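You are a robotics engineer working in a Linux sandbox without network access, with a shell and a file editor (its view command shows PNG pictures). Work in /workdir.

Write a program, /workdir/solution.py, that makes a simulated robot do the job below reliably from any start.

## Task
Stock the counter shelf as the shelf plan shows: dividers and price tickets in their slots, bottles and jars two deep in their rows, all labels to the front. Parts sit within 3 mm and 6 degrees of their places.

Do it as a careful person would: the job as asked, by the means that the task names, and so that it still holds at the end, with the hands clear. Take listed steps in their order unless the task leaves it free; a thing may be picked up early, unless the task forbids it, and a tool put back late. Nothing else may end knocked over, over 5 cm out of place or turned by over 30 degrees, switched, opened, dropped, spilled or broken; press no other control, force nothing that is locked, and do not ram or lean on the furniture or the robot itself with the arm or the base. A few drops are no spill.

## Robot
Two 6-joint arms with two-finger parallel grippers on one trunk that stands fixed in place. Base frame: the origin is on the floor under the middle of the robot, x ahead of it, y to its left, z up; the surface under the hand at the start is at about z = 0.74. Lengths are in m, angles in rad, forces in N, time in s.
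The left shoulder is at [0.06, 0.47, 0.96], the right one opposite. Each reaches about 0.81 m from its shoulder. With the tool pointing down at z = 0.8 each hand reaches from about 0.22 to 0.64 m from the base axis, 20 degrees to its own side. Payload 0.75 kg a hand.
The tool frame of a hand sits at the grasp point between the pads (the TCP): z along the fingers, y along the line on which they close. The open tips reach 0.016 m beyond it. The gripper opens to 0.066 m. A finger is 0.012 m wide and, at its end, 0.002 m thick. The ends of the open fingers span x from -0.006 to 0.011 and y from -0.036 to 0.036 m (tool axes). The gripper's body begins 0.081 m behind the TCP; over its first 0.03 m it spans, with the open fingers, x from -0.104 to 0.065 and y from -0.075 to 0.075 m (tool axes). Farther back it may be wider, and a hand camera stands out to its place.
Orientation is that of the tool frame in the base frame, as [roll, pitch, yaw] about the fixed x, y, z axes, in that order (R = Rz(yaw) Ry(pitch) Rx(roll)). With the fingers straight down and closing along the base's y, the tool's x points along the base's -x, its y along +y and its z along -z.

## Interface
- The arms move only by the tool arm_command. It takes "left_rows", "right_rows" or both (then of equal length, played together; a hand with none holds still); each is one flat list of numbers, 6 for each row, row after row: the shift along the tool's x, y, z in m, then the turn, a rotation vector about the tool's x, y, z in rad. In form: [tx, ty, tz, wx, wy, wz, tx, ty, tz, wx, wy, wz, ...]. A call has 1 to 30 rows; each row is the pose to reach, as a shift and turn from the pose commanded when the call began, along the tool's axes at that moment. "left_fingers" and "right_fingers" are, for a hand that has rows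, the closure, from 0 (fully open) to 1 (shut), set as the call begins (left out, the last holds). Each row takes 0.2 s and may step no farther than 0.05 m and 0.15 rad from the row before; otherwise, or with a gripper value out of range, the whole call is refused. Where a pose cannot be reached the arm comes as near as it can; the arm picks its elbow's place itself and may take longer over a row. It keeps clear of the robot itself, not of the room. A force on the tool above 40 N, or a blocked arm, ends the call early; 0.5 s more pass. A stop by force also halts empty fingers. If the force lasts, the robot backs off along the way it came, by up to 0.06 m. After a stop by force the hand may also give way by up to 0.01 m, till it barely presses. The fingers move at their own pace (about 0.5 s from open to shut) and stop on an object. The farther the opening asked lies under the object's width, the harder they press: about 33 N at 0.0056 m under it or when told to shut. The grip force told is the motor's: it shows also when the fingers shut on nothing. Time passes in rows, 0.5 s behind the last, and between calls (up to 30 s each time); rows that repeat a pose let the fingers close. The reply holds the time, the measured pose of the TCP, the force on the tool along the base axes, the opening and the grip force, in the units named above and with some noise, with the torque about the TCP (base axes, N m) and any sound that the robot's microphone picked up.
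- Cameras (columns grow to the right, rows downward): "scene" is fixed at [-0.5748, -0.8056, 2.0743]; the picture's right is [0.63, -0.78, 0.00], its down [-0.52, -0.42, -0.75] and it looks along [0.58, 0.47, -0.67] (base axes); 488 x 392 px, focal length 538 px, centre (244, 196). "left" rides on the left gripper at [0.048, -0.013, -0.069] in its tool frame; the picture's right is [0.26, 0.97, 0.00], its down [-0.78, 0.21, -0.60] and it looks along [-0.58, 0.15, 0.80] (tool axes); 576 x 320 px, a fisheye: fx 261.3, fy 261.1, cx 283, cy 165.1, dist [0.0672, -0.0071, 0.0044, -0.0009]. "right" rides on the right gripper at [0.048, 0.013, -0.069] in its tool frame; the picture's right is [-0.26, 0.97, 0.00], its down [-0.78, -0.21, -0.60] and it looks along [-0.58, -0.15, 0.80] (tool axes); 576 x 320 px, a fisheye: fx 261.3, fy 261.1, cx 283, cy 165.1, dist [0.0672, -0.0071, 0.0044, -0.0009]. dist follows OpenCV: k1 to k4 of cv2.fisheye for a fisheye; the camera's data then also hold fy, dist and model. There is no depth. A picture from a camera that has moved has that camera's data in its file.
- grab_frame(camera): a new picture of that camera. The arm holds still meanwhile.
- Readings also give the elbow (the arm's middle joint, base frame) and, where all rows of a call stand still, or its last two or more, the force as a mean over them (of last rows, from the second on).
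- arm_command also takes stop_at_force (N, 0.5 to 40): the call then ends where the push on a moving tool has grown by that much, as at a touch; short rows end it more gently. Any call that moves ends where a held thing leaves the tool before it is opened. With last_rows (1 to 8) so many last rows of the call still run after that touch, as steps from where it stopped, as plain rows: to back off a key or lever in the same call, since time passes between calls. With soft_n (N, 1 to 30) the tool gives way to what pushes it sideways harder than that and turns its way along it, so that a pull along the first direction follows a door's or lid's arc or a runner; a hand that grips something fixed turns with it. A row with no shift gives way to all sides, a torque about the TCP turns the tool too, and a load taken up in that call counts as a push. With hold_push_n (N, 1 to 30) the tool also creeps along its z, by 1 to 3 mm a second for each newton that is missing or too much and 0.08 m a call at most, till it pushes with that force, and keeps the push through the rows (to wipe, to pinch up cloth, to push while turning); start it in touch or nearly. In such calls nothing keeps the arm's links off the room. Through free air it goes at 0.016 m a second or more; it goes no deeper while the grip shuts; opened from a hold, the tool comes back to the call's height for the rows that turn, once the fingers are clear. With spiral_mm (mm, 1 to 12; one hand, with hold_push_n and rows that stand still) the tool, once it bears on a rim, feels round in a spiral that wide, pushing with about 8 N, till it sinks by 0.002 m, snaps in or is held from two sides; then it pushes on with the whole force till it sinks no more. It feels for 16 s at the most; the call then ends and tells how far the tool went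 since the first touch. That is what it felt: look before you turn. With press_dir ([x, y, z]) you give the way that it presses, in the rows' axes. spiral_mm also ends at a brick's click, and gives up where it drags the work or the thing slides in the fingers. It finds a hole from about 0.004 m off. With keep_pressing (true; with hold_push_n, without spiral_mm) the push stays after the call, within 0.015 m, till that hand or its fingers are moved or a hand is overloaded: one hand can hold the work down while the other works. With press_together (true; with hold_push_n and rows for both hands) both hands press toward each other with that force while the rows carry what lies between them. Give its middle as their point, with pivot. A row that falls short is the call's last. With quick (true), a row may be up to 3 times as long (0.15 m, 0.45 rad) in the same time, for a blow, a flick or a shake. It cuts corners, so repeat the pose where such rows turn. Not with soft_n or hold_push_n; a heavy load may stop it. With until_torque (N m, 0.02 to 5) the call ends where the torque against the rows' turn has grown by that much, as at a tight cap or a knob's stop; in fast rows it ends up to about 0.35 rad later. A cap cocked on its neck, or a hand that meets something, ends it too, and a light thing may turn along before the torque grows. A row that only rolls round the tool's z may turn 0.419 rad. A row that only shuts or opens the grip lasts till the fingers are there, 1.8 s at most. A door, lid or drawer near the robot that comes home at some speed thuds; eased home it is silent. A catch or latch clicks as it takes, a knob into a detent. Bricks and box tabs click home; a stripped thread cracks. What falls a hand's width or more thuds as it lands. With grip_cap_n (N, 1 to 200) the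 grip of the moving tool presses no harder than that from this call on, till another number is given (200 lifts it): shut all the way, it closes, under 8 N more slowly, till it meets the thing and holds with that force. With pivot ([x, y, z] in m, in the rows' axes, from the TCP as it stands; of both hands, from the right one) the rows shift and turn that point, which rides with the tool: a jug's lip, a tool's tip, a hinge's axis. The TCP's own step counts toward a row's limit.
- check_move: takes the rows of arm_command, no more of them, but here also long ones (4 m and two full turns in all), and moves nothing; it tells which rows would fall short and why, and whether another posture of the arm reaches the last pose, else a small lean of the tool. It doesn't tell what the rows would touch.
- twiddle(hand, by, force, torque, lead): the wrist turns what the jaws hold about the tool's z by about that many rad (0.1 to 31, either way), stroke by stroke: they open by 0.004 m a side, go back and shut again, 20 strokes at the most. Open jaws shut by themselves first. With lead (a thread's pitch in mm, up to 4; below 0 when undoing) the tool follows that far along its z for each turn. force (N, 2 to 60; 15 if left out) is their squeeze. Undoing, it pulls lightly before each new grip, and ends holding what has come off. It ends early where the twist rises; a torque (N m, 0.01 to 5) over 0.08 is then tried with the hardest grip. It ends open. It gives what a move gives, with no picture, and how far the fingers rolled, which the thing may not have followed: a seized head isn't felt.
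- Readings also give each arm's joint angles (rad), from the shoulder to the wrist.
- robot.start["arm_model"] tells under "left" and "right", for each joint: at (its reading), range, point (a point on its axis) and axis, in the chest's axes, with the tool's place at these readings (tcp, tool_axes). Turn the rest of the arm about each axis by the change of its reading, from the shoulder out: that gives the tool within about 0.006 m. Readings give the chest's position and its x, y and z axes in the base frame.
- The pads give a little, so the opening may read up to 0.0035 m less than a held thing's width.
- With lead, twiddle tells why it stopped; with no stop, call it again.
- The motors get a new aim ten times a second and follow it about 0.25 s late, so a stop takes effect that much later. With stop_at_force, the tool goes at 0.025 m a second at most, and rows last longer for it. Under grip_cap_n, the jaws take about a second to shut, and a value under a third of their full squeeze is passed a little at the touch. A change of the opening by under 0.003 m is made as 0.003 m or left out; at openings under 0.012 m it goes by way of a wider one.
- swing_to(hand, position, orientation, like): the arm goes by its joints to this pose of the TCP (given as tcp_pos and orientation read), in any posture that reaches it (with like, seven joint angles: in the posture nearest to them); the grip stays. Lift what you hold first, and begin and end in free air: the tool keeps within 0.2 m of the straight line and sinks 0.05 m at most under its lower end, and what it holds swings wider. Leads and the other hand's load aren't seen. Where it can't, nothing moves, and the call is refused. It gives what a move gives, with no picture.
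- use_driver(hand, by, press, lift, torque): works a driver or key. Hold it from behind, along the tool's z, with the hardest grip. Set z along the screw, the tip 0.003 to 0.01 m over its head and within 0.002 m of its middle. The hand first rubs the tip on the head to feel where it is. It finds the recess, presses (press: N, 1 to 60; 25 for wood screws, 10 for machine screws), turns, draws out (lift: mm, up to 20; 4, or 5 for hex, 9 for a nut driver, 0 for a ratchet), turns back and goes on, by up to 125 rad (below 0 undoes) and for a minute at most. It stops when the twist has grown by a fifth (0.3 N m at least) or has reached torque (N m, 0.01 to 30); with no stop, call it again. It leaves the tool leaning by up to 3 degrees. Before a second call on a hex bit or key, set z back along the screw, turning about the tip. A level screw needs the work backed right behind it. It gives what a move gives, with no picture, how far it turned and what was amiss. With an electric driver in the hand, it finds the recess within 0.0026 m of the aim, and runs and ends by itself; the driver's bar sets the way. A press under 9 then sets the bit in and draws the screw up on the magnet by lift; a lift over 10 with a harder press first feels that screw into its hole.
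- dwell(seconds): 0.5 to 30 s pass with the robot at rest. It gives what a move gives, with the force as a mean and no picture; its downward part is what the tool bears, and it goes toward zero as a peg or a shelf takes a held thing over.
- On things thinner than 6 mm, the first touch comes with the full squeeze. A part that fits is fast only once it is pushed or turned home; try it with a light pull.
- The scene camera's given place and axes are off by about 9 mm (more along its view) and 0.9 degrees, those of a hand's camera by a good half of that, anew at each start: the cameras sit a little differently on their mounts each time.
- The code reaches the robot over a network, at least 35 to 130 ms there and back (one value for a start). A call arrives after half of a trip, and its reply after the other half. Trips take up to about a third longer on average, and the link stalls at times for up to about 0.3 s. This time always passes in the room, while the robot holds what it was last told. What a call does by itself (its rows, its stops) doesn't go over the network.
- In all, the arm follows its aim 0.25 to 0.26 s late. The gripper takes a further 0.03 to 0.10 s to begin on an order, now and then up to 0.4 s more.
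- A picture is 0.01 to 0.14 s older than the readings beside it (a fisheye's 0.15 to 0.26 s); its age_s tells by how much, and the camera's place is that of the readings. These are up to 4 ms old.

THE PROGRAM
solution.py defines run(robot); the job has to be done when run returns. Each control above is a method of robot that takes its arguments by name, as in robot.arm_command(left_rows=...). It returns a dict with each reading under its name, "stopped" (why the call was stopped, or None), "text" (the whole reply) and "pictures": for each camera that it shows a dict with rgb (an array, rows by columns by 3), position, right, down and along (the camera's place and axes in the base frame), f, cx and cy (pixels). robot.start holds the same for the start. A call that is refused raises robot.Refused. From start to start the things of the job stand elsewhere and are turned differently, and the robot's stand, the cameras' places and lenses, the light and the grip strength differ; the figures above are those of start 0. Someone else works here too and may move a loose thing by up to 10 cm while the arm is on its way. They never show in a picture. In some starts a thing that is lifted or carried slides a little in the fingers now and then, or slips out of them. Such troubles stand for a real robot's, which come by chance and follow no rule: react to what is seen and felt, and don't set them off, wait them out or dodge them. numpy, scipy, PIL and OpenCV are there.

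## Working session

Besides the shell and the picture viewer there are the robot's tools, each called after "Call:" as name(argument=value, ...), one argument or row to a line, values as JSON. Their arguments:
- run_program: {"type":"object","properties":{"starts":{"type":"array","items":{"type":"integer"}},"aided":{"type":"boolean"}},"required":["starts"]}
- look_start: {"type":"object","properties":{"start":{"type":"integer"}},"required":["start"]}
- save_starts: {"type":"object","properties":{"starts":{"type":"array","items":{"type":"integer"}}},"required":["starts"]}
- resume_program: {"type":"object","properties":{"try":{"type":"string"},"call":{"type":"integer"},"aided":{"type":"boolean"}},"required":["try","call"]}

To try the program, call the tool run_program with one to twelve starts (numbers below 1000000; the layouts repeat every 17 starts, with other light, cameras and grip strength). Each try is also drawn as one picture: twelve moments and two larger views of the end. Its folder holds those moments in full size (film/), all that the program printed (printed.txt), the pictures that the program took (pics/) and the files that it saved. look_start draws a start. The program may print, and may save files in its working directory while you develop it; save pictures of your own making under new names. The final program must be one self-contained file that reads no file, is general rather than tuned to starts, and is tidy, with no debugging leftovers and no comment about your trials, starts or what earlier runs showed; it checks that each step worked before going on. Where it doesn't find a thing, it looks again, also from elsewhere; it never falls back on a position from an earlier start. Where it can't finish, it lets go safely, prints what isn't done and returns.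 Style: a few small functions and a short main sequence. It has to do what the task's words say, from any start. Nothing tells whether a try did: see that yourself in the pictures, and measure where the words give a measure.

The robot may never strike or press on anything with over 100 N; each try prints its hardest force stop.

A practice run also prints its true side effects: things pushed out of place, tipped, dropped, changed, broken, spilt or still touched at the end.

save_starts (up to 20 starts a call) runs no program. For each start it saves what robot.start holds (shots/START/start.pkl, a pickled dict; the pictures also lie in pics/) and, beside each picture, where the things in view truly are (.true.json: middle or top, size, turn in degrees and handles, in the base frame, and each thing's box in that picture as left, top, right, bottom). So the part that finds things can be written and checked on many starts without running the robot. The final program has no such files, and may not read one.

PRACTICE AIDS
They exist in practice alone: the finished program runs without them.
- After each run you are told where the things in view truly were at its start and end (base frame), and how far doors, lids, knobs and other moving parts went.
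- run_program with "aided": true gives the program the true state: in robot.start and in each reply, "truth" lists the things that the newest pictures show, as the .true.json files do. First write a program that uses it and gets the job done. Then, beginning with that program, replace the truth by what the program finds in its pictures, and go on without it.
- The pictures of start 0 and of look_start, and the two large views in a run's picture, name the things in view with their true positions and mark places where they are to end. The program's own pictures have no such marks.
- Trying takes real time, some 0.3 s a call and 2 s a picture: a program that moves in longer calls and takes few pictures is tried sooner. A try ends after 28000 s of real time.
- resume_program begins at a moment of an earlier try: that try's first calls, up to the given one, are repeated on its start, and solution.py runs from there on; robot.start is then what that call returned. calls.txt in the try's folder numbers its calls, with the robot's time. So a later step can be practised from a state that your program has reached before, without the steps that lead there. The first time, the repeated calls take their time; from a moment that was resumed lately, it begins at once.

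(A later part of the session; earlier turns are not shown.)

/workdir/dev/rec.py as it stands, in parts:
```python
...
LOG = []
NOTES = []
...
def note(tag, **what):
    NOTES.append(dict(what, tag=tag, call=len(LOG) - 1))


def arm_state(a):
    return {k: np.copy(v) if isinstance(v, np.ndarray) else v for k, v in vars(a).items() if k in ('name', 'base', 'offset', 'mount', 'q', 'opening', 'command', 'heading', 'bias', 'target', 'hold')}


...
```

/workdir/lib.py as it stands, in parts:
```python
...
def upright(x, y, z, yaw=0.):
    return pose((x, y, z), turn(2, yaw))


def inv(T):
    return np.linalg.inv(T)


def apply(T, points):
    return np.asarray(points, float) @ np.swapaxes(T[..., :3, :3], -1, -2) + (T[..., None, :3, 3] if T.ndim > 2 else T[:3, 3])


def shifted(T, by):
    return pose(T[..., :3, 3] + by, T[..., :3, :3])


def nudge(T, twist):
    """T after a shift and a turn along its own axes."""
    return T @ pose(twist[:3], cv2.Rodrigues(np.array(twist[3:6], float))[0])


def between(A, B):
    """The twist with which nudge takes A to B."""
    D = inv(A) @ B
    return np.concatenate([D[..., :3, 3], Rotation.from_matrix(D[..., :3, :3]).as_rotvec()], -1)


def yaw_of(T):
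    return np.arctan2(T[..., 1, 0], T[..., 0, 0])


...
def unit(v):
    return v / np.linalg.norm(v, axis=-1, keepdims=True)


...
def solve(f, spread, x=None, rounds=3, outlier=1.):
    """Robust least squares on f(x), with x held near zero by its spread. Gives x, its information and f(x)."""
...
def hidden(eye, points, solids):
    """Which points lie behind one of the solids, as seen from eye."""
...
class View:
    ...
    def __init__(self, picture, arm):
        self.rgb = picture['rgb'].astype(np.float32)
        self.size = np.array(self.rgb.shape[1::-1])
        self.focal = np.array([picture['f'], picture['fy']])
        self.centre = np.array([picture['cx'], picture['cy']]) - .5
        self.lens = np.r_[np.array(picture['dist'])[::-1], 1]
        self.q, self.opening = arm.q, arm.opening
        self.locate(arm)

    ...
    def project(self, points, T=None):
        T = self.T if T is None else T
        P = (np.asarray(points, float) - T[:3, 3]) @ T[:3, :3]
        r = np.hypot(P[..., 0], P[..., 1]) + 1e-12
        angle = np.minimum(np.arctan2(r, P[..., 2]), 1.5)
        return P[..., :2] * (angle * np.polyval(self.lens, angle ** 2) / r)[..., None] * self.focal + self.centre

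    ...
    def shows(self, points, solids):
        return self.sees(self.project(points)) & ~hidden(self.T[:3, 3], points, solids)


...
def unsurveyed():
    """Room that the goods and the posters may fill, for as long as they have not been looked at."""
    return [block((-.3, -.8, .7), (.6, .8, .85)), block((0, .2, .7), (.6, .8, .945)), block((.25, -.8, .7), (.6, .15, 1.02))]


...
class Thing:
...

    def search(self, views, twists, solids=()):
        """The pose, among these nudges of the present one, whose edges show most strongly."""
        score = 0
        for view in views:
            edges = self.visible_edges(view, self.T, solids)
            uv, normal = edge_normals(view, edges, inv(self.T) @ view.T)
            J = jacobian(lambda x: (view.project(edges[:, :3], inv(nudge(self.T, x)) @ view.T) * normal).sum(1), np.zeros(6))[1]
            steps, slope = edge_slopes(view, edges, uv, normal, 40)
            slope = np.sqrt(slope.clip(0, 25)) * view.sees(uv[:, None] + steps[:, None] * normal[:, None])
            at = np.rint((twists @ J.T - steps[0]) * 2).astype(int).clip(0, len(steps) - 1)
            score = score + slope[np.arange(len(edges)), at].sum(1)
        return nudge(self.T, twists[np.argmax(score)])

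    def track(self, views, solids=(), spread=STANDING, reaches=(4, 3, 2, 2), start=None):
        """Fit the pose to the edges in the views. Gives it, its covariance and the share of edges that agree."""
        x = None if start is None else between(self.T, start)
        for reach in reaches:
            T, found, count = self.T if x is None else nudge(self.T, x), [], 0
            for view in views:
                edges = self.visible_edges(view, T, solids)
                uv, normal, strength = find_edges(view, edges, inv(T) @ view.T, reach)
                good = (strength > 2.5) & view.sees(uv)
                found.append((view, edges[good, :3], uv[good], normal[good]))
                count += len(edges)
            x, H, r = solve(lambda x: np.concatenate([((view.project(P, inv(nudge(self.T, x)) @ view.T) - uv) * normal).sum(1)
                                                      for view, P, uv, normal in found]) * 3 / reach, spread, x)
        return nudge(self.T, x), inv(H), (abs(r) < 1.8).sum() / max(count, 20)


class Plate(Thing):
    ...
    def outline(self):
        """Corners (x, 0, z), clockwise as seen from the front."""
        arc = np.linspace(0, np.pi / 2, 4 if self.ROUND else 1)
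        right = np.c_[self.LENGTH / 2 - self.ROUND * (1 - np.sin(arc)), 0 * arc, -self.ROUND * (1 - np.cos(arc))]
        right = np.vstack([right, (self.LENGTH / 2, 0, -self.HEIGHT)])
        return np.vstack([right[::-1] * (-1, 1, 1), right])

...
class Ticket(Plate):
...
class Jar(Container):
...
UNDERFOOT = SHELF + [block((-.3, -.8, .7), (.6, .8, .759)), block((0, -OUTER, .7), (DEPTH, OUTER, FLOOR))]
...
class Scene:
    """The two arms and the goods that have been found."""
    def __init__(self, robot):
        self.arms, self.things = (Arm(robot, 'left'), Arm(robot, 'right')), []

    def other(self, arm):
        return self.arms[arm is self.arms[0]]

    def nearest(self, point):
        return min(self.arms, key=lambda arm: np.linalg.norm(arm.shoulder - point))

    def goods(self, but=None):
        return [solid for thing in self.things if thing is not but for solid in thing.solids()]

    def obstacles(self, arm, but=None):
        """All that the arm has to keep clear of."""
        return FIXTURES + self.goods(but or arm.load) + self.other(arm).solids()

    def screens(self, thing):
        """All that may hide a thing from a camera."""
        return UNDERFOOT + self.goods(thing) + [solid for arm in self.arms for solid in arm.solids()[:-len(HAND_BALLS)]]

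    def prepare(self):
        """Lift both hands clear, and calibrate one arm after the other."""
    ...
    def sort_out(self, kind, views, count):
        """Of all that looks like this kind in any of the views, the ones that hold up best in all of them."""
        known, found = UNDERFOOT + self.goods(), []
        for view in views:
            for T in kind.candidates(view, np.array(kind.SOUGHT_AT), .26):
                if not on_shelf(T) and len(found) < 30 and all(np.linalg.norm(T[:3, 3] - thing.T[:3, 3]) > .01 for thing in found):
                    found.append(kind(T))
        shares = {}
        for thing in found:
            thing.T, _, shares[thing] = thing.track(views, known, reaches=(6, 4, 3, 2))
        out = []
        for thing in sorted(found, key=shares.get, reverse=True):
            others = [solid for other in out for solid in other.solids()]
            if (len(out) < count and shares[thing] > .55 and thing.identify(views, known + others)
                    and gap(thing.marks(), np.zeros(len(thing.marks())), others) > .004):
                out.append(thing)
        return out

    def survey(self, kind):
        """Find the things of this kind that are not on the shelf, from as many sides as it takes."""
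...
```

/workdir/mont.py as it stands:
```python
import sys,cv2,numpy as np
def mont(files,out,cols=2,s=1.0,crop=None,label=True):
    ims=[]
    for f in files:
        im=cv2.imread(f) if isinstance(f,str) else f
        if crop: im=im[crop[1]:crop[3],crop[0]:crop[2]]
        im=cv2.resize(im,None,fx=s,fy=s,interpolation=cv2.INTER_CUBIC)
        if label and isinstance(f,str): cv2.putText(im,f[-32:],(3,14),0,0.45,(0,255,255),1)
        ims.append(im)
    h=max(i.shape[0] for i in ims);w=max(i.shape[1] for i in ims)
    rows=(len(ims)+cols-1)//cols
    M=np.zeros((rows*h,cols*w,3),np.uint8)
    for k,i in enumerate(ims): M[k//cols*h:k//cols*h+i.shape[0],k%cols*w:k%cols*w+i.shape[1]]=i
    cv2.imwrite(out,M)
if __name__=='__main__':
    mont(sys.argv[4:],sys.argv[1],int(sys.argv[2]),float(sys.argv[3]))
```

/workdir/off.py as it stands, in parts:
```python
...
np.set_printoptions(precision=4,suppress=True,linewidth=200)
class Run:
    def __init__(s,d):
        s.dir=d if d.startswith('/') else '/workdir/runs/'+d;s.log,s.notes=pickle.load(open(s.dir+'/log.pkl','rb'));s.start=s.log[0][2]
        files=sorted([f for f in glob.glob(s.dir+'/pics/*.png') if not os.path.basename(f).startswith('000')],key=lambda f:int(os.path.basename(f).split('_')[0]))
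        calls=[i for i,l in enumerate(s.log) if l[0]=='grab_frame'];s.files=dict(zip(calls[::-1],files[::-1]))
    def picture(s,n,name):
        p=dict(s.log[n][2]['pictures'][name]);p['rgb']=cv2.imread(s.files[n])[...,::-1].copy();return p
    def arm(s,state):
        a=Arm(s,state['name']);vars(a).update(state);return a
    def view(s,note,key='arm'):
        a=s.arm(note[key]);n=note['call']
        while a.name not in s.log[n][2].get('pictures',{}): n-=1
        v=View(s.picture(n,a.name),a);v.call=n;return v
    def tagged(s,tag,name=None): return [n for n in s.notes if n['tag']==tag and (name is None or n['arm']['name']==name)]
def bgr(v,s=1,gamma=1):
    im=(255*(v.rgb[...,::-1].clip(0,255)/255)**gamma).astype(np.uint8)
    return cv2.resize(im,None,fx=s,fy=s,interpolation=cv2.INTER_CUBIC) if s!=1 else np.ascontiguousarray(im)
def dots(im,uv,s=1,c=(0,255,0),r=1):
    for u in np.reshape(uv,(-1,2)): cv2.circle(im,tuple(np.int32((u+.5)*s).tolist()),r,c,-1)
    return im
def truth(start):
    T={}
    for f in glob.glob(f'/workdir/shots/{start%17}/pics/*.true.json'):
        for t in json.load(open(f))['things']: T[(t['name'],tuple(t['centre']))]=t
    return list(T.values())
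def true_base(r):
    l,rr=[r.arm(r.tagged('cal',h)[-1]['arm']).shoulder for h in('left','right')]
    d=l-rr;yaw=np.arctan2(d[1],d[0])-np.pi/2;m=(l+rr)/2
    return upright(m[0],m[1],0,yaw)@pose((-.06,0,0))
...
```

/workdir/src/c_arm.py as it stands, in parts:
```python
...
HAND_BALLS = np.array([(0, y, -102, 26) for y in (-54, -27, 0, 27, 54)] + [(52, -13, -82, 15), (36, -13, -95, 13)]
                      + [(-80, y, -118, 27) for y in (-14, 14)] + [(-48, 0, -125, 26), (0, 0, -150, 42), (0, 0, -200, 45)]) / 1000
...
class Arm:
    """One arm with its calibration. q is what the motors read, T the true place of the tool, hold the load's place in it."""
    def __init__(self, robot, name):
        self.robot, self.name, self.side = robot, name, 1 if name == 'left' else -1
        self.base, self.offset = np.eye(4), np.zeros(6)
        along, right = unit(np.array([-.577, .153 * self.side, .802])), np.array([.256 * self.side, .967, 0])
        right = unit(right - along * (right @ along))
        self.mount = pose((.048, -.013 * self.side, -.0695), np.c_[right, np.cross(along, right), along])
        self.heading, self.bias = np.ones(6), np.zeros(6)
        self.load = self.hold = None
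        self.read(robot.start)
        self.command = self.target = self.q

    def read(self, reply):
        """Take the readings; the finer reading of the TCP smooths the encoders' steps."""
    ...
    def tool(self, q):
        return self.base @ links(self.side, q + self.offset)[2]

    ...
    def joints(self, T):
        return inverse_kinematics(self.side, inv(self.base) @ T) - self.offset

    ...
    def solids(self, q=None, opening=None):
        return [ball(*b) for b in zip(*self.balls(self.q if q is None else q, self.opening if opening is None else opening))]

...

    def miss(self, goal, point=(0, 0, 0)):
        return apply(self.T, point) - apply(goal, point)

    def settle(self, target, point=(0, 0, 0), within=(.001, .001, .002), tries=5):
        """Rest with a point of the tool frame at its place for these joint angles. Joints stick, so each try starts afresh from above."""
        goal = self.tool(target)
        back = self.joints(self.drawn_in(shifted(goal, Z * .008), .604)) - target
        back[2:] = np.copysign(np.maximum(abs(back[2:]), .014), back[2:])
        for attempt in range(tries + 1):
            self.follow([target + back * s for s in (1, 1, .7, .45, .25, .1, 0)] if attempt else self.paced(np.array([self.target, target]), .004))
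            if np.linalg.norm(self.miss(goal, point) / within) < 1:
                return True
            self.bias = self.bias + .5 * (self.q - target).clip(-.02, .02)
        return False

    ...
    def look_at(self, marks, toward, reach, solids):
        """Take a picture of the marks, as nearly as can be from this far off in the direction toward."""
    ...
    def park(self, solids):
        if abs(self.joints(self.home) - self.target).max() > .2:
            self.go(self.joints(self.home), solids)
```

View /workdir/start0/pics/000_scene.png

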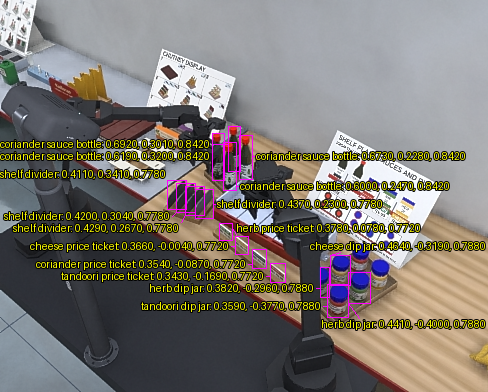

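```bash
cd /workdir && ls runs/010_start0 runs/010_start0/film | head -40 && python3 - <<'E'
import re
def sub(f,a,b,n=1):
    s=open(f).read(); assert a in s,(f,a); open(f,'w').write(s.replace(a,b,n))
# views know what the other arm hides
sub('src/b_view.py',"""        self.q, self.opening = arm.q, arm.opening
""","""        self.q, self.opening, self.screens = arm.q, arm.opening, arm.other.solids()
""")
sub('src/b_view.py',"~hidden(self.T[:3, 3], points, solids)","~hidden(self.T[:3, 3], points, [*solids, *self.screens])")
sub('src/c_arm.py',"self.load = self.hold = None","self.other = self.load = self.hold = None")
sub('src/c_arm.py','''    def miss(self, goal, point=(0, 0, 0)):
        return apply(self.T, point) - apply(goal, point)

    def settle(self, target, point=(0, 0, 0), within=(.001, .001, .002), tries=5):''','''    def miss(self, target, point):
        """How far a point of the tool frame rests off the arc on which the shoulder lowers it through its place, and how far above."""
        now, there, lower = apply(self.tool(np.array([self.q, target, target + np.eye(6)[1] * .001])), [point])[:, 0]
        return now - there - (lower - there) * (1, 1, 0) * (now - there)[2] / (lower - there)[2]

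    def settle(self, target, point, within, tries=5):''')
sub('src/c_arm.py',"self.miss(goal, point) / within","self.miss(target, point) / within")
sub('src/e_things.py','''    def search(self, views, twists, solids=()):
        """The pose, among these nudges of the present one, whose edges show most strongly."""
        score = 0
''','''    def moved(self, frame, twist):
        return nudge(frame, twist) @ inv(frame) @ self.T

    def search(self, views, solids, frame, twists):
        """The twist, among these that move it along the frame's axes, with which its edges show most strongly."""
        score = 0
''')
sub('src/e_things.py',"inv(nudge(self.T, x)) @ view.T) * normal).sum(1), np.zeros(6))[1]","inv(self.moved(frame, x)) @ view.T) * normal).sum(1), np.zeros(6))[1]")
sub('src/e_things.py',"return nudge(self.T, twists[np.argmax(score)])","return twists[np.argmax(score)]")
sub('src/e_things.py','''    def track(self, views, solids=(), spread=STANDING, reaches=(4, 3, 2, 2), start=None):
        """Fit the pose to the edges in the views. Gives it, its covariance and the share of edges that agree."""
        x = None if start is None else between(self.T, start)
        for reach in reaches:
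            T, found, count = self.T if x is None else nudge(self.T, x), [], 0
''','''    def track(self, views, solids, frame, spread, x=np.zeros(6), reaches=(4, 3, 2, 2)):
        """Fit the pose to the edges in the views, by a twist x along the frame's axes. Gives it and the share of edges that agree."""
        for reach in reaches:
            T, found, count = self.moved(frame, x), [], 0
''')
sub('src/e_things.py',"inv(nudge(self.T, x)) @ view.T) - uv)","inv(self.moved(frame, x)) @ view.T) - uv)")
sub('src/e_things.py',"return nudge(self.T, x), inv(H), (abs(r)","return self.moved(frame, x), (abs(r)")
sub('src/e_things.py',"x, H, r = solve(lambda x: np.concatenate","x, _, r = solve(lambda x: np.concatenate")
sub('src/g_scene.py',"thing.T, _, shares[thing] = thing.track(views, known, reaches=(6, 4, 3, 2))","thing.T, shares[thing] = thing.track(views, known, thing.T, thing.STANDING, reaches=(6, 4, 3, 2))")
sub('src/g_scene.py','''(Arm(robot, 'left'), Arm(robot, 'right')), []

    def other(self, arm):
        return self.arms[arm is self.arms[0]]
''','''(Arm(robot, 'left'), Arm(robot, 'right')), []
        self.arms[0].other, self.arms[1].other = self.arms[::-1]
''')
sub('src/g_scene.py','''    def screens(self, thing):
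        """All that may hide a thing from a camera."""
        return UNDERFOOT + self.goods(thing) + [solid for arm in self.arms for solid in arm.solids()[:-len(HAND_BALLS)]]

''','')
for f in 'src/g_scene.py','src/h_plan.py':
    s=open(f).read(); s=re.sub(r'(self|scene)\.other\((\w+)\)',r'\2.other',s); open(f,'w').write(s)
sub('off.py',"vars(a).update(state);return a","vars(a).update({k:v for k,v in state.items() if k!='partner'});a.other=s.arm(state['partner']) if 'partner' in state else NOBODY;return a")
sub('off.py',"class Run:","class NOBODY:\n    solids=staticmethod(lambda:[])\nclass Run:")
sub('dev/rec.py',"""def arm_state(a):
    return {k""","""def arm_state(a, first=True):
    if first:
        return dict(arm_state(a, False), partner=arm_state(a.other, False))
    return {k""")
E
cat > dev/common.py <<'E'


rad = np.radians
SCENE = []


def mm(x):
    return ' '.join('%.1f' % (v * 1e3) for v in np.ravel(x))


def tw(x):
    return mm(x[:3]) + '/' + ' '.join('%.1f' % v for v in np.degrees(x[3:]))


def things_state():
    return [(type(t).__name__, t.name, t.T.copy()) for s in SCENE for t in s.things]


def hook(owner, name):
    def wrap_it(new):
        old = getattr(owner, name) if not isinstance(owner, dict) else owner[name]
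        f = lambda *a, **k: new(old, *a, **k)
        owner.__setitem__(name, f) if isinstance(owner, dict) else setattr(owner, name, f)
    return wrap_it


@hook(Scene, '__init__')
def _(old, self, robot):
    old(self, robot); SCENE[:] = [self]


@hook(Arm, 'look')
def _(old, self):
    import sys
    v = old(self); v.call = len(LOG) - 1
    names, f = [], sys._getframe()
    while f:
        if f.f_code.co_name not in ('_', '<lambda>', 'look_at', '<listcomp>'): names.append(f.f_code.co_name)
        f = f.f_back
    note('look', why=names[0], arm=arm_state(self), things=things_state())
    return v


@hook(Scene, 'prepare')
def _(old, self):
    old(self)
    for a in self.arms: note('cal', arm=arm_state(a))


@hook(Scene, 'sort_out')
def _(old, self, kind, views, count):
    t = time.process_time(); out = old(self, kind, views, count)
    note('sort', kind=kind.__name__, views=[v.call for v in views], count=count, things=things_state(), found=[(t.name, t.T.copy()) for t in out], cpu=time.process_time() - t)
    return out
E
cat > dev/surv2.py <<'E'
@recorded
def run(robot):
    scene = Scene(robot)
    scene.prepare()
    for kind in Ticket, Divider, Bottle, Jar:
        scene.survey(kind)
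        print(kind.__name__[0], len(NOTES[-1]['views']), [n and n[0] for n, T in NOTES[-1]['found']], end=' ')
    for kind, towards in (Bottle, [(-1, 0, .5), (-.6, -.8, .4), (-.6, .8, .4)]), (Jar, [(-1, 0, .6)]):
        things = sorted([t for t in scene.things if isinstance(t, kind)], key=lambda t: t.T[0, 3])
        for t in things[:2]:
            arm = scene.nearest(t.T[:3, 3]); scene.park(arm.other)
            for toward in towards:
                arm.look_at(apply(t.T, [(0, 0, z) for z in t.LABEL]), toward, .14, scene.obstacles(arm))
    scene.park()
E
python3 build.py dev/rec.py dev/common.py dev/surv2.py
cat > tmp/fake.py <<'E'
"kinematic fake robot: no pictures"
import sys;sys.path.insert(0,'/workdir')
from off import *
import lib,time
SH={0:(433,-27),1:(425,27),2:(428,-123),3:(432,69),4:(478,-123),5:(433,80),7:(477,-76),9:(432,74),10:(531,19),11:(532,31),13:(431,-77),14:(432,-21),16:(438,-75)}
class Fake:
    Refused=ValueError
    def __init__(s): s.start=pickle.load(open('/workdir/shots/0/start.pkl','rb'));s.n=0
def send(self,commands,opening=None):
    assert not np.isnan(commands).any()
    self.robot.n+=len(commands);self.command=commands[-1];self.q=self.target
    if opening is not None: self.opening=opening
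    if self.load: self.load.T=self.T@self.hold
def swing(self,q): self.q=self.command=self.target=q
Arm.send=send;Arm.swing=swing;Arm.look=lambda s:s.T@s.mount
def make(layout):
    sc=Scene(Fake());B=upright(-SH[layout][0]/1e3,-SH[layout][1]/1e3,0)
    for a in sc.arms: a.base=B;a.swing(a.joints(a.home))
    th=[]
    for t in truth(layout):
        k=[c for c in(Divider,Ticket,Bottle,Jar) if c.__name__.lower() in t['name']][0]
        T=B@upright(*t['centre'][:2],k.STORED,np.radians(t['yaw']))
        th.append(k(T,None if k is Divider else t['name'].split()[0]))
    J=[t for t in th if isinstance(t,Jar)];g=lambda n:sorted([t for t in J if t.name==n],key=lambda t:t.T[0,3])
    if len(J)==4:
        step=g('cheese')[0].T[:3,3]-g('herb')[0].T[:3,3]
        th+=[Jar(shifted(g('cheese')[0].T,step)@upright(0,0,0,-.8),'tandoori'),Jar(shifted(g('herb')[1].T,step),'cheese')]
    return sc,th
if __name__=='__main__':
  for L in SH:
    sc,th=make(L);t=time.time()
    for kind in Ticket,Divider,Bottle,Jar:
        middle=np.mean([x.T[:3,3] for x in th if isinstance(x,kind)],0);print(kind.__name__[0],(middle*1e3).round().astype(int)[:2],end=' ')
        for toward in kind.SEEN_FROM:
            arm=sc.nearest(middle+.1*np.array(toward));sc.park(arm.other)
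            try:
                T=arm.look_at(middle[None],toward,.3,sc.obstacles(arm)+unsurveyed());d=T[:3,3]-middle
                print('%d/%d'%(np.linalg.norm(d)*100,np.degrees(np.arccos(unit(d)@unit(np.array(toward))))),end=' ')
            except Trouble as e: print('X',end=' ')
    print(L,sc.arms[0].robot.n,'%.1fs'%(time.time()-t))
E
export OMP_NUM_THREADS=1 OPENBLAS_NUM_THREADS=1; python3 tmp/fake.py
```

```text
runs/010_start0:
calls.txt
film
film.png
log.pkl
pics
printed.txt
solution.py

runs/010_start0/film:
00_0s.png
01_16s.png
02_35s.png
03_47s.png
04_61s.png
05_74s.png
06_89s.png
07_102s.png
08_130s.png
09_145s.png
10_162s.png
11_187s.png
T [-73 -19] 30/5 30/3 30/2 30/2 30/1 D [ -9 312] 29/3 29/6 29/0 29/5 30/3 B [213 301] 30/4 30/4 30/9 30/3 30/4 J [  20 -332] 30/0 29/5 30/5 29/9 30/5 0 452 0.8s
T [-131  -11] 30/5 30/5 29/2 30/2 30/1 D [-66 298] 29/2 30/6 30/0 29/5 30/3 B [199 333] 29/5 30/4 30/4 30/3 30/4 J [  16 -350] 30/0 30/5 30/5 29/9 30/4 1 421 0.8s
T [-70 -48] 30/5 30/3 30/2 30/2 29/1 D [-72 337] 29/3 30/6 30/0 29/5 29/5 B [239 244] 29/10 29/4 30/24 29/12 30/4 J [  70 -377] 30/0 30/4 30/5 30/9 30/6 2 345 0.8s
T [-92 -21] 30/3 30/5 30/2 29/2 29/1 D [-15 332] 29/2 29/6 30/0 29/5 30/4 B [166 344] 29/4 29/4 30/4 29/3 30/4 J [  41 -347] 29/0 29/5 29/5 30/9 30/4 3 397 0.8s
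T [-126  -29] 30/5 30/3 30/2 30/2 29/1 D [-84 318] 29/3 29/6 30/0 29/5 29/5 B [117 309] 30/4 29/4 30/9 30/4 29/4 J [  89 -353] 29/0 30/4 29/5 29/9 30/5 4 369 0.8s
T [-114  -16] 30/3 30/5 30/5 30/2 29/1 D [-60 337] 29/2 29/6 29/0 30/5 30/4 B [163 310] 30/4 29/4 29/4 29/3 29/4 J [  44 -389] 29/0 29/5 30/5 30/9 30/4 5 358 0.7s
T [-56  10] 30/5 30/3 30/2 30/5 30/1 D [-61 306] 29/3 29/6 30/0 29/5 30/3 B [234 335] 29/4 30/4 29/17 29/6 30/4 J [  41 -343] 30/0 30/5 30/5 29/9 30/5 7 420 0.8s
T [-98 -30] 30/3 30/5 30/2 30/2 29/1 D [-60 326] 29/2 30/6 29/0 30/5 30/5 B [226 271] 29/4 29/4 30/4 29/3 30/4 J [  15 -350] 30/0 29/5 30/5 30/9 30/4 9 398 0.8s
T [-80  41] 30/3 30/5 30/16 30/2 29/1 D [-70 350] 29/2 30/6 29/0 29/5 30/4 B [253 319] 29/4 30/6 30/9 29/11 29/4 J [  34 -325] 29/0 30/5 29/5 29/9 29/10 10 360 0.8s
T [-71  27] 30/3 30/5 30/16 30/2 29/1 D [  8 354] 30/7 29/6 30/0 30/5 30/4 B [201 322] 30/4 30/4 30/9 30/6 30/4 J [  34 -368] 30/0 30/5 30/5 29/9 29/7 11 362 0.7s
T [-125    6] 30/5 30/3 30/2 30/5 29/1 D [-56 289] 29/3 30/6 29/0 29/5 29/5 B [206 315] 29/4 30/4 29/9 29/3 29/4 J [ 100 -365] 30/0 29/5 30/5 30/9 29/5 13 372 0.8s
T [-61  11] 30/5 30/5 30/2 30/2 29/1 D [-25 326] 29/3 29/6 29/0 29/5 29/3 B [238 322] 29/4 29/4 30/9 29/3 30/4 J [  16 -370] 29/0 30/5 30/5 29/9 30/5 14 496 0.8s
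T [-103   32] 30/5 30/3 30/2 29/2 29/1 D [-94 300] 30/3 29/6 30/0 30/5 29/5 B [ 92 329] 29/4 29/4 29/4 29/3 30/2 J [ -39 -358] 30/0 30/5 30/5 29/9 30/5 16 410 0.8s
```

Call:
run_program(
  starts=[6,8,12,15,2,10],
)

```text
start 6: the program ran to its end; ended at 222 s after 92 calls; force stops 0; side effects: none; picture: runs/011_start6/film.png
truly, at the start (base frame, m): shelf divider middle [0.388, 0.369, 0.778], turned -24.0 degrees; shelf divider middle [0.373, 0.335, 0.778], turned -24.0 degrees; shelf divider middle [0.358, 0.3, 0.778], turned -24.0 degrees; shelf divider middle [0.343, 0.265, 0.778], turned -24.0 degrees; herb price ticket middle [0.362, 0.09, 0.772], turned -99.0 degrees; cheese price ticket middle [0.349, 0.008, 0.772], turned -99.0 degrees; coriander price ticket middle [0.336, -0.074, 0.772], turned -99.0 degrees; tandoori price ticket middle [0.322, -0.156, 0.772], turned -99.0 degrees; coriander sauce bottle middle [0.56, 0.379, 0.842], turned -74.0 degrees; coriander sauce bottle middle [0.536, 0.307, 0.842], turned -119.0 degrees; coriander sauce bottle middle [0.632, 0.354, 0.842], turned -159.0 degrees; coriander sauce bottle middle [0.608, 0.282, 0.842], turned -89.0 degrees; herb dip jar middle [0.438, -0.288, 0.788], turned -133.0 degrees; tandoori dip jar middle [0.419, -0.37, 0.788], turned -88.0 degrees; cheese dip jar middle [0.521, -0.308, 0.788], turned -63.0 degrees; herb dip jar middle [0.502, -0.39, 0.788], turned -98.0 degrees
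truly, at the end (base frame, m): shelf divider middle [0.388, 0.369, 0.778], turned -24.0 degrees; shelf divider middle [0.373, 0.335, 0.778], turned -24.0 degrees; shelf divider middle [0.358, 0.3, 0.778], turned -24.0 degrees; shelf divider middle [0.343, 0.265, 0.778], turned -24.0 degrees; herb price ticket middle [0.362, 0.09, 0.772], turned -99.0 degrees; cheese price ticket middle [0.349, 0.008, 0.772], turned -99.0 degrees; coriander price ticket middle [0.336, -0.074, 0.772], turned -99.0 degrees; tandoori price ticket middle [0.322, -0.156, 0.772], turned -99.0 degrees; coriander sauce bottle middle [0.56, 0.379, 0.842], turned -74.0 degrees; coriander sauce bottle middle [0.536, 0.307, 0.842], turned -119.0 degrees; coriander sauce bottle middle [0.632, 0.354, 0.842], turned -159.0 degrees; coriander sauce bottle middle [0.608, 0.282, 0.842], turned -89.0 degrees; herb dip jar middle [0.438, -0.288, 0.788], turned -133.0 degrees; tandoori dip jar middle [0.419, -0.37, 0.788], turned -88.0 degrees; cheese dip jar middle [0.521, -0.308, 0.788], turned -63.0 degrees; herb dip jar middle [0.502, -0.39, 0.788], turned -98.0 degrees
l 9 1.3 r 9 0.9 T 3 ['c', 'c', 'c', 'c'] D 2 [None, None, None, None] B 2 ['c', 'c', 'c', 'c'] J 2 ['h', 'h', 'c', 't', 't', 'c']

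start 8: the program ran to its end; ended at 213 s after 88 calls; force stops 0; side effects: none; picture: runs/011_start8/film.png
truly, at the start (base frame, m): shelf divider middle [0.404, 0.333, 0.778], turned 12.0 degrees; shelf divider middle [0.412, 0.296, 0.778], turned 12.0 degrees; shelf divider middle [0.421, 0.258, 0.778], turned 12.0 degrees; shelf divider middle [0.429, 0.221, 0.778], turned 12.0 degrees; herb price ticket middle [0.38, 0.082, 0.772], turned -91.0 degrees; cheese price ticket middle [0.379, -0.001, 0.772], turned -91.0 degrees; coriander price ticket middle [0.378, -0.084, 0.772], turned -91.0 degrees; tandoori price ticket middle [0.376, -0.167, 0.772], turned -91.0 degrees; coriander sauce bottle middle [0.6, 0.35, 0.842], turned -61.0 degrees; coriander sauce bottle middle [0.592, 0.275, 0.842], turned -106.0 degrees; coriander sauce bottle middle [0.676, 0.342, 0.842], turned -146.0 degrees; coriander sauce bottle middle [0.667, 0.267, 0.842], turned -76.0 degrees; herb dip jar middle [0.405, -0.31, 0.788], turned -139.0 degrees; tandoori dip jar middle [0.379, -0.389, 0.788], turned -94.0 degrees; cheese dip jar middle [0.486, -0.337, 0.788], turned -69.0 degrees; herb dip jar middle [0.459, -0.417, 0.788], turned -104.0 degrees
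truly, at the end (base frame, m): shelf divider middle [0.404, 0.333, 0.778], turned 12.0 degrees; shelf divider middle [0.412, 0.296, 0.778], turned 12.0 degrees; shelf divider middle [0.421, 0.258, 0.778], turned 12.0 degrees; shelf divider middle [0.429, 0.221, 0.778], turned 12.0 degrees; herb price ticket middle [0.38, 0.082, 0.772], turned -91.0 degrees; cheese price ticket middle [0.379, -0.001, 0.772], turned -91.0 degrees; coriander price ticket middle [0.378, -0.084, 0.772], turned -91.0 degrees; tandoori price ticket middle [0.376, -0.167, 0.772], turned -91.0 degrees; coriander sauce bottle middle [0.6, 0.35, 0.842], turned -61.0 degrees; coriander sauce bottle middle [0.592, 0.275, 0.842], turned -106.0 degrees; coriander sauce bottle middle [0.676, 0.342, 0.842], turned -146.0 degrees; coriander sauce bottle middle [0.667, 0.267, 0.842], turned -76.0 degrees; herb dip jar middle [0.405, -0.31, 0.788], turned -139.0 degrees; tandoori dip jar middle [0.379, -0.389, 0.788], turned -94.0 degrees; cheese dip jar middle [0.486, -0.337, 0.788], turned -69.0 degrees; herb dip jar middle [0.459, -0.417, 0.788], turned -104.0 degrees
l 9 0.5 r 9 1.3 T 2 ['c', 'c', 'c', 't'] D 2 [None, None, None, None] B 2 ['c', 'c', 'c', 'c'] J 2 ['t', 'h', 'c', 't', 'c', 'h']

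start 12: the program ran to its end; ended at 202 s after 87 calls; force stops 0; side effects: none; picture: runs/011_start12/film.png
truly, at the start (base frame, m): shelf divider middle [0.457, 0.368, 0.778], turned -6.0 degrees; shelf divider middle [0.454, 0.33, 0.778], turned -6.0 degrees; shelf divider middle [0.45, 0.293, 0.778], turned -6.0 degrees; shelf divider middle [0.446, 0.255, 0.778], turned -6.0 degrees; herb price ticket middle [0.385, 0.125, 0.772], turned -97.0 degrees; cheese price ticket middle [0.375, 0.043, 0.772], turned -97.0 degrees; coriander price ticket middle [0.365, -0.039, 0.772], turned -97.0 degrees; tandoori price ticket middle [0.355, -0.122, 0.772], turned -97.0 degrees; coriander sauce bottle middle [0.638, 0.324, 0.842], turned -71.0 degrees; coriander sauce bottle middle [0.617, 0.251, 0.842], turned -116.0 degrees; coriander sauce bottle middle [0.711, 0.303, 0.842], turned -156.0 degrees; coriander sauce bottle middle [0.69, 0.23, 0.842], turned -86.0 degrees; herb dip jar middle [0.421, -0.321, 0.788], turned -142.0 degrees; tandoori dip jar middle [0.389, -0.399, 0.788], turned -97.0 degrees; cheese dip jar middle [0.5, -0.354, 0.788], turned -72.0 degrees; herb dip jar middle [0.468, -0.432, 0.788], turned -107.0 degrees
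truly, at the end (base frame, m): shelf divider middle [0.457, 0.368, 0.778], turned -6.0 degrees; shelf divider middle [0.454, 0.33, 0.778], turned -6.0 degrees; shelf divider middle [0.45, 0.293, 0.778], turned -6.0 degrees; shelf divider middle [0.446, 0.255, 0.778], turned -6.0 degrees; herb price ticket middle [0.385, 0.125, 0.772], turned -97.0 degrees; cheese price ticket middle [0.375, 0.043, 0.772], turned -97.0 degrees; coriander price ticket middle [0.365, -0.039, 0.772], turned -97.0 degrees; tandoori price ticket middle [0.355, -0.122, 0.772], turned -97.0 degrees; coriander sauce bottle middle [0.638, 0.324, 0.842], turned -71.0 degrees; coriander sauce bottle middle [0.617, 0.251, 0.842], turned -116.0 degrees; coriander sauce bottle middle [0.711, 0.303, 0.842], turned -156.0 degrees; coriander sauce bottle middle [0.69, 0.23, 0.842], turned -86.0 degrees; herb dip jar middle [0.421, -0.321, 0.788], turned -142.0 degrees; tandoori dip jar middle [0.389, -0.399, 0.788], turned -97.0 degrees; cheese dip jar middle [0.5, -0.354, 0.788], turned -72.0 degrees; herb dip jar middle [0.468, -0.432, 0.788], turned -107.0 degrees
l 9 1.1 r 9 0.8 T 2 ['c', 'c', 'c', 'h'] D 2 [None, None, None, None] B 2 ['c', 'c', 'c', 'c'] J 2 ['h', 'c', 't', 't', 'h', 'c']

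start 15: the program ran to its end; ended at 206 s after 87 calls; force stops 0; side effects: none; picture: runs/011_start15/film.png
truly, at the start (base frame, m): shelf divider middle [0.343, 0.463, 0.778], turned 2.0 degrees; shelf divider middle [0.344, 0.425, 0.778], turned 2.0 degrees; shelf divider middle [0.346, 0.387, 0.778], turned 2.0 degrees; shelf divider middle [0.347, 0.349, 0.778], turned 2.0 degrees; herb price ticket middle [0.319, 0.151, 0.772], turned -76.0 degrees; cheese price ticket middle [0.34, 0.071, 0.772], turned -76.0 degrees; coriander price ticket middle [0.361, -0.009, 0.772], turned -76.0 degrees; tandoori price ticket middle [0.381, -0.09, 0.772], turned -76.0 degrees; coriander sauce bottle middle [0.503, 0.432, 0.842], turned -53.0 degrees; coriander sauce bottle middle [0.506, 0.356, 0.842], turned -98.0 degrees; coriander sauce bottle middle [0.579, 0.435, 0.842], turned -138.0 degrees; coriander sauce bottle middle [0.582, 0.359, 0.842], turned -68.0 degrees; herb dip jar middle [0.415, -0.23, 0.788], turned -122.0 degrees; tandoori dip jar middle [0.413, -0.314, 0.788], turned -77.0 degrees; cheese dip jar middle [0.5, -0.232, 0.788], turned -52.0 degrees; herb dip jar middle [0.498, -0.316, 0.788], turned -87.0 degrees
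truly, at the end (base frame, m): shelf divider middle [0.343, 0.463, 0.778], turned 2.0 degrees; shelf divider middle [0.344, 0.425, 0.778], turned 2.0 degrees; shelf divider middle [0.346, 0.387, 0.778], turned 2.0 degrees; shelf divider middle [0.347, 0.349, 0.778], turned 2.0 degrees; herb price ticket middle [0.319, 0.151, 0.772], turned -76.0 degrees; cheese price ticket middle [0.34, 0.071, 0.772], turned -76.0 degrees; coriander price ticket middle [0.361, -0.009, 0.772], turned -76.0 degrees; tandoori price ticket middle [0.381, -0.09, 0.772], turned -76.0 degrees; coriander sauce bottle middle [0.503, 0.432, 0.842], turned -53.0 degrees; coriander sauce bottle middle [0.506, 0.356, 0.842], turned -98.0 degrees; coriander sauce bottle middle [0.579, 0.435, 0.842], turned -138.0 degrees; coriander sauce bottle middle [0.582, 0.359, 0.842], turned -68.0 degrees; herb dip jar middle [0.415, -0.23, 0.788], turned -122.0 degrees; tandoori dip jar middle [0.413, -0.314, 0.788], turned -77.0 degrees; cheese dip jar middle [0.5, -0.232, 0.788], turned -52.0 degrees; herb dip jar middle [0.498, -0.316, 0.788], turned -87.0 degrees
l 9 0.8 r 9 0.9 T 2 ['c', 'c', 'c', 'c'] D 2 [None, None, None, None] B 2 ['c', 'c', 'c', 'c'] J 2 ['h', 't', 't', 'h', 'c', 'c']

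start 2: the program ran to its end; ended at 214 s after 88 calls; force stops 0; side effects: none; picture: runs/011_start2/film.png
truly, at the start (base frame, m): shelf divider middle [0.362, 0.271, 0.778], turned -6.0 degrees; shelf divider middle [0.358, 0.233, 0.778], turned -6.0 degrees; shelf divider middle [0.354, 0.195, 0.778], turned -6.0 degrees; shelf divider middle [0.35, 0.158, 0.778], turned -6.0 degrees; herb price ticket middle [0.359, -0.047, 0.772], turned -90.0 degrees; cheese price ticket middle [0.359, -0.13, 0.772], turned -90.0 degrees; coriander price ticket middle [0.358, -0.213, 0.772], turned -90.0 degrees; tandoori price ticket middle [0.358, -0.296, 0.772], turned -90.0 degrees; coriander sauce bottle middle [0.614, 0.132, 0.842], turned -22.0 degrees; coriander sauce bottle middle [0.656, 0.068, 0.842], turned -67.0 degrees; coriander sauce bottle middle [0.678, 0.173, 0.842], turned -107.0 degrees; coriander sauce bottle middle [0.72, 0.11, 0.842], turned -37.0 degrees; herb dip jar middle [0.405, -0.483, 0.788], turned -104.0 degrees; tandoori dip jar middle [0.427, -0.563, 0.788], turned -59.0 degrees; cheese dip jar middle [0.487, -0.46, 0.788], turned -34.0 degrees; herb dip jar middle [0.509, -0.541, 0.788], turned -69.0 degrees
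truly, at the end (base frame, m): shelf divider middle [0.362, 0.271, 0.778], turned -6.0 degrees; shelf divider middle [0.35, 0.158, 0.778], turned -6.0 degrees; herb price ticket middle [0.359, -0.047, 0.772], turned -90.0 degrees; cheese price ticket middle [0.359, -0.13, 0.772], turned -90.0 degrees; coriander price ticket middle [0.358, -0.213, 0.772], turned -90.0 degrees; tandoori price ticket middle [0.358, -0.296, 0.772], turned -90.0 degrees; coriander sauce bottle middle [0.614, 0.132, 0.842], turned -22.0 degrees; coriander sauce bottle middle [0.656, 0.068, 0.842], turned -67.0 degrees; coriander sauce bottle middle [0.678, 0.173, 0.842], turned -107.0 degrees; coriander sauce bottle middle [0.72, 0.11, 0.842], turned -37.0 degrees; herb dip jar middle [0.405, -0.483, 0.788], turned -104.0 degrees; tandoori dip jar middle [0.427, -0.563, 0.788], turned -59.0 degrees; cheese dip jar middle [0.487, -0.46, 0.788], turned -34.0 degrees; herb dip jar middle [0.509, -0.541, 0.788], turned -69.0 degrees; tandoori dip jar middle [0.568, -0.437, 0.788], turned -119.0 degrees; cheese dip jar middle [0.591, -0.518, 0.788], turned -89.0 degrees
l 9 0.7 r 9 0.6 T 2 ['c', 'c', 'c', 'c'] D 2 [None, None, None, None] B 2 ['c', 'c', 'c', 'c'] J 2 ['t', 'h', 'c', 'c', 'h', 't']

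start 10: the program ran to its end; ended at 206 s after 87 calls; force stops 0; side effects: none; picture: runs/011_start10/film.png
truly, at the start (base frame, m): shelf divider middle [0.477, 0.423, 0.778], turned -16.0 degrees; shelf divider middle [0.466, 0.387, 0.778], turned -16.0 degrees; shelf divider middle [0.455, 0.35, 0.778], turned -16.0 degrees; shelf divider middle [0.445, 0.314, 0.778], turned -16.0 degrees; herb price ticket middle [0.444, 0.184, 0.772], turned -87.0 degrees; cheese price ticket middle [0.449, 0.102, 0.772], turned -87.0 degrees; coriander price ticket middle [0.454, 0.019, 0.772], turned -87.0 degrees; tandoori price ticket middle [0.459, -0.064, 0.772], turned -87.0 degrees; coriander sauce bottle middle [0.748, 0.378, 0.842], turned -58.0 degrees; coriander sauce bottle middle [0.744, 0.302, 0.842], turned -103.0 degrees; coriander sauce bottle middle [0.824, 0.374, 0.842], turned -143.0 degrees; coriander sauce bottle middle [0.82, 0.298, 0.842], turned -73.0 degrees; herb dip jar middle [0.486, -0.253, 0.788], turned -127.0 degrees; tandoori dip jar middle [0.476, -0.337, 0.788], turned -82.0 degrees; cheese dip jar middle [0.57, -0.264, 0.788], turned -57.0 degrees; herb dip jar middle [0.56, -0.347, 0.788], turned -92.0 degrees
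truly, at the end (base frame, m): shelf divider middle [0.477, 0.423, 0.778], turned -16.0 degrees; shelf divider middle [0.466, 0.387, 0.778], turned -16.0 degrees; shelf divider middle [0.455, 0.35, 0.778], turned -16.0 degrees; herb price ticket middle [0.444, 0.184, 0.772], turned -87.0 degrees; cheese price ticket middle [0.449, 0.102, 0.772], turned -87.0 degrees; coriander price ticket middle [0.454, 0.019, 0.772], turned -87.0 degrees; tandoori price ticket middle [0.459, -0.064, 0.772], turned -87.0 degrees; coriander sauce bottle middle [0.748, 0.378, 0.842], turned -58.0 degrees; coriander sauce bottle middle [0.744, 0.302, 0.842], turned -103.0 degrees; coriander sauce bottle middle [0.824, 0.374, 0.842], turned -143.0 degrees; coriander sauce bottle middle [0.82, 0.298, 0.842], turned -73.0 degrees; herb dip jar middle [0.486, -0.253, 0.788], turned -127.0 degrees; tandoori dip jar middle [0.476, -0.337, 0.788], turned -82.0 degrees; cheese dip jar middle [0.57, -0.264, 0.788], turned -57.0 degrees; herb dip jar middle [0.56, -0.347, 0.788], turned -92.0 degrees; tandoori dip jar middle [0.655, -0.274, 0.788], turned -142.0 degrees
l 9 1.5 r 9 0.8 T 2 ['c', 't', 'c', 'c'] D 2 [None, None, None, None] B 2 ['c', 'c', 'c', 'c'] J 2 ['t', 'h', 't', 'c', 'c', 'h']
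```

```bash
cd /workdir && export OMP_NUM_THREADS=1 OPENBLAS_NUM_THREADS=1; cat > tmp/s1.py <<'E'
import sys;sys.path.insert(0,'/workdir')
from off import *
ims=[]
for d in sorted(glob.glob('/workdir/runs/011_*')):
    s=int(d.split('start')[1]);r=Run(d);B=true_base(r);print(s,'shelf',(inv(B)[:2,3]*1e3).round(),np.degrees(yaw_of(B)).round(2))
    last={n['kind']:n for n in r.tagged('sort')}
    for k,n in last.items():
        th=things(r,s,k.lower());o=''
        for name,T in n['found']:
            t,Tt=min(th,key=lambda t:np.linalg.norm(t[1][:2,3]-T[:2,3]));e=(T-Tt)[:2,3]*1e3
            o+=' (%.0f %.0f %s)'%(*e,'' if not name or name in t['name'] else 'W:'+name[:3])
        print('  ',k,'cpu %.1f'%n['cpu'],o)
    looks={n['call']:n for n in r.tagged('look')}
    for c in last['Ticket']['views'][:2]:
        v=r.view(looks[c]);im=bgr(v,1,.8)
        for name,T in last['Ticket']['found']: dots(im,v.project(apply(T,Ticket(T).outline())),1,(0,255,0),2)
        ims.append(im)
mont(ims,'/workdir/tmp/a.png',3)
E
rm -f tmp/a.png; python3 tmp/s1.py
```

```text
10 shelf [531.  19.] 0.47
   Ticket cpu 3.0  (-0 -5 ) (-1 -5 ) (242 -181 W:cor) (0 -5 )
   Divider cpu 2.7  (5 -5 ) (3 -5 ) (4 -4 ) (9 -228 )
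   Bottle cpu 0.5  (4 -8 ) (5 -8 ) (5 -9 ) (6 -9 )
   Jar cpu 1.1  (-2 -5 ) (-2 -6 ) (84 -16 W:tan) (-1 -5 ) (83 -16 W:che) (-2 -6 )
12 shelf [485. -21.] -0.25
   Ticket cpu 3.5  (5 3 ) (5 2 ) (209 -133 W:cor) (5 3 )
   Divider cpu 2.5  (2 4 ) (1 4 ) (1 4 ) (-62 -157 )
   Bottle cpu 0.4  (3 6 ) (3 6 ) (3 6 ) (3 6 )
   Jar cpu 1.1  (8 3 ) (7 4 ) (86 -29 W:tan) (8 3 ) (7 4 ) (86 -28 W:che)
15 shelf [430.  74.] -0.16
   Ticket cpu 3.6  (-0 -1 W:cor) (-0 -1 ) (0 -2 ) (202 -88 W:cor)
   Divider cpu 2.7  (-1 -1 ) (-1 -2 ) (-0 -1 ) (0 -2 )
   Bottle cpu 0.4  (-1 -1 ) (-0 -1 ) (-0 -2 ) (-1 -2 )
   Jar cpu 1.1  (1 -1 ) (86 -4 W:tan) (1 -1 ) (1 -1 ) (86 -4 W:che) (1 -1 )
2 shelf [ 428. -123.] -0.22
   Ticket cpu 3.1  (-2 1 ) (147 -53 W:cor) (-1 0 ) (-2 1 W:cor)
   Divider cpu 2.4  (-4 2 ) (-4 2 ) (-4 2 ) (4 -228 )
   Bottle cpu 0.4  (-3 2 ) (-4 3 ) (-4 3 ) (-4 3 )
   Jar cpu 1.2  (81 26 W:tan) (-1 2 ) (82 26 W:che) (-1 3 ) (0 3 ) (0 2 )
6 shelf [426.  21.] 0.32
   Ticket cpu 4.6  (-3 -3 W:cor) (-4 -3 ) (-5 -4 ) (158 161 W:cor)
   Divider cpu 2.9  (-3 -3 ) (-3 -3 ) (-2 -2 ) (-3 -3 )
   Bottle cpu 0.3  (-2 -4 ) (-2 -5 ) (-1 -4 ) (-2 -4 )
   Jar cpu 1.1  (-7 -4 ) (-6 -4 ) (-6 -4 ) (-7 -4 ) (77 -23 W:tan) (77 -24 W:che)
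8 shelf [473. -29.] 0.76
   Ticket cpu 3.7  (-8 -3 ) (-9 -4 ) (-5 -3 W:cor) (-9 -3 )
   Divider cpu 2.3  (-3 -4 ) (-4 -3 ) (-3 -3 ) (-5 -3 )
   Bottle cpu 0.3  (-2 -5 ) (-3 -6 ) (-3 -7 ) (-3 -6 )
   Jar cpu 1.1  (-11 -3 ) (-11 -3 ) (-10 -4 ) (71 -31 W:tan) (70 -30 W:che) (-10 -3 )
```

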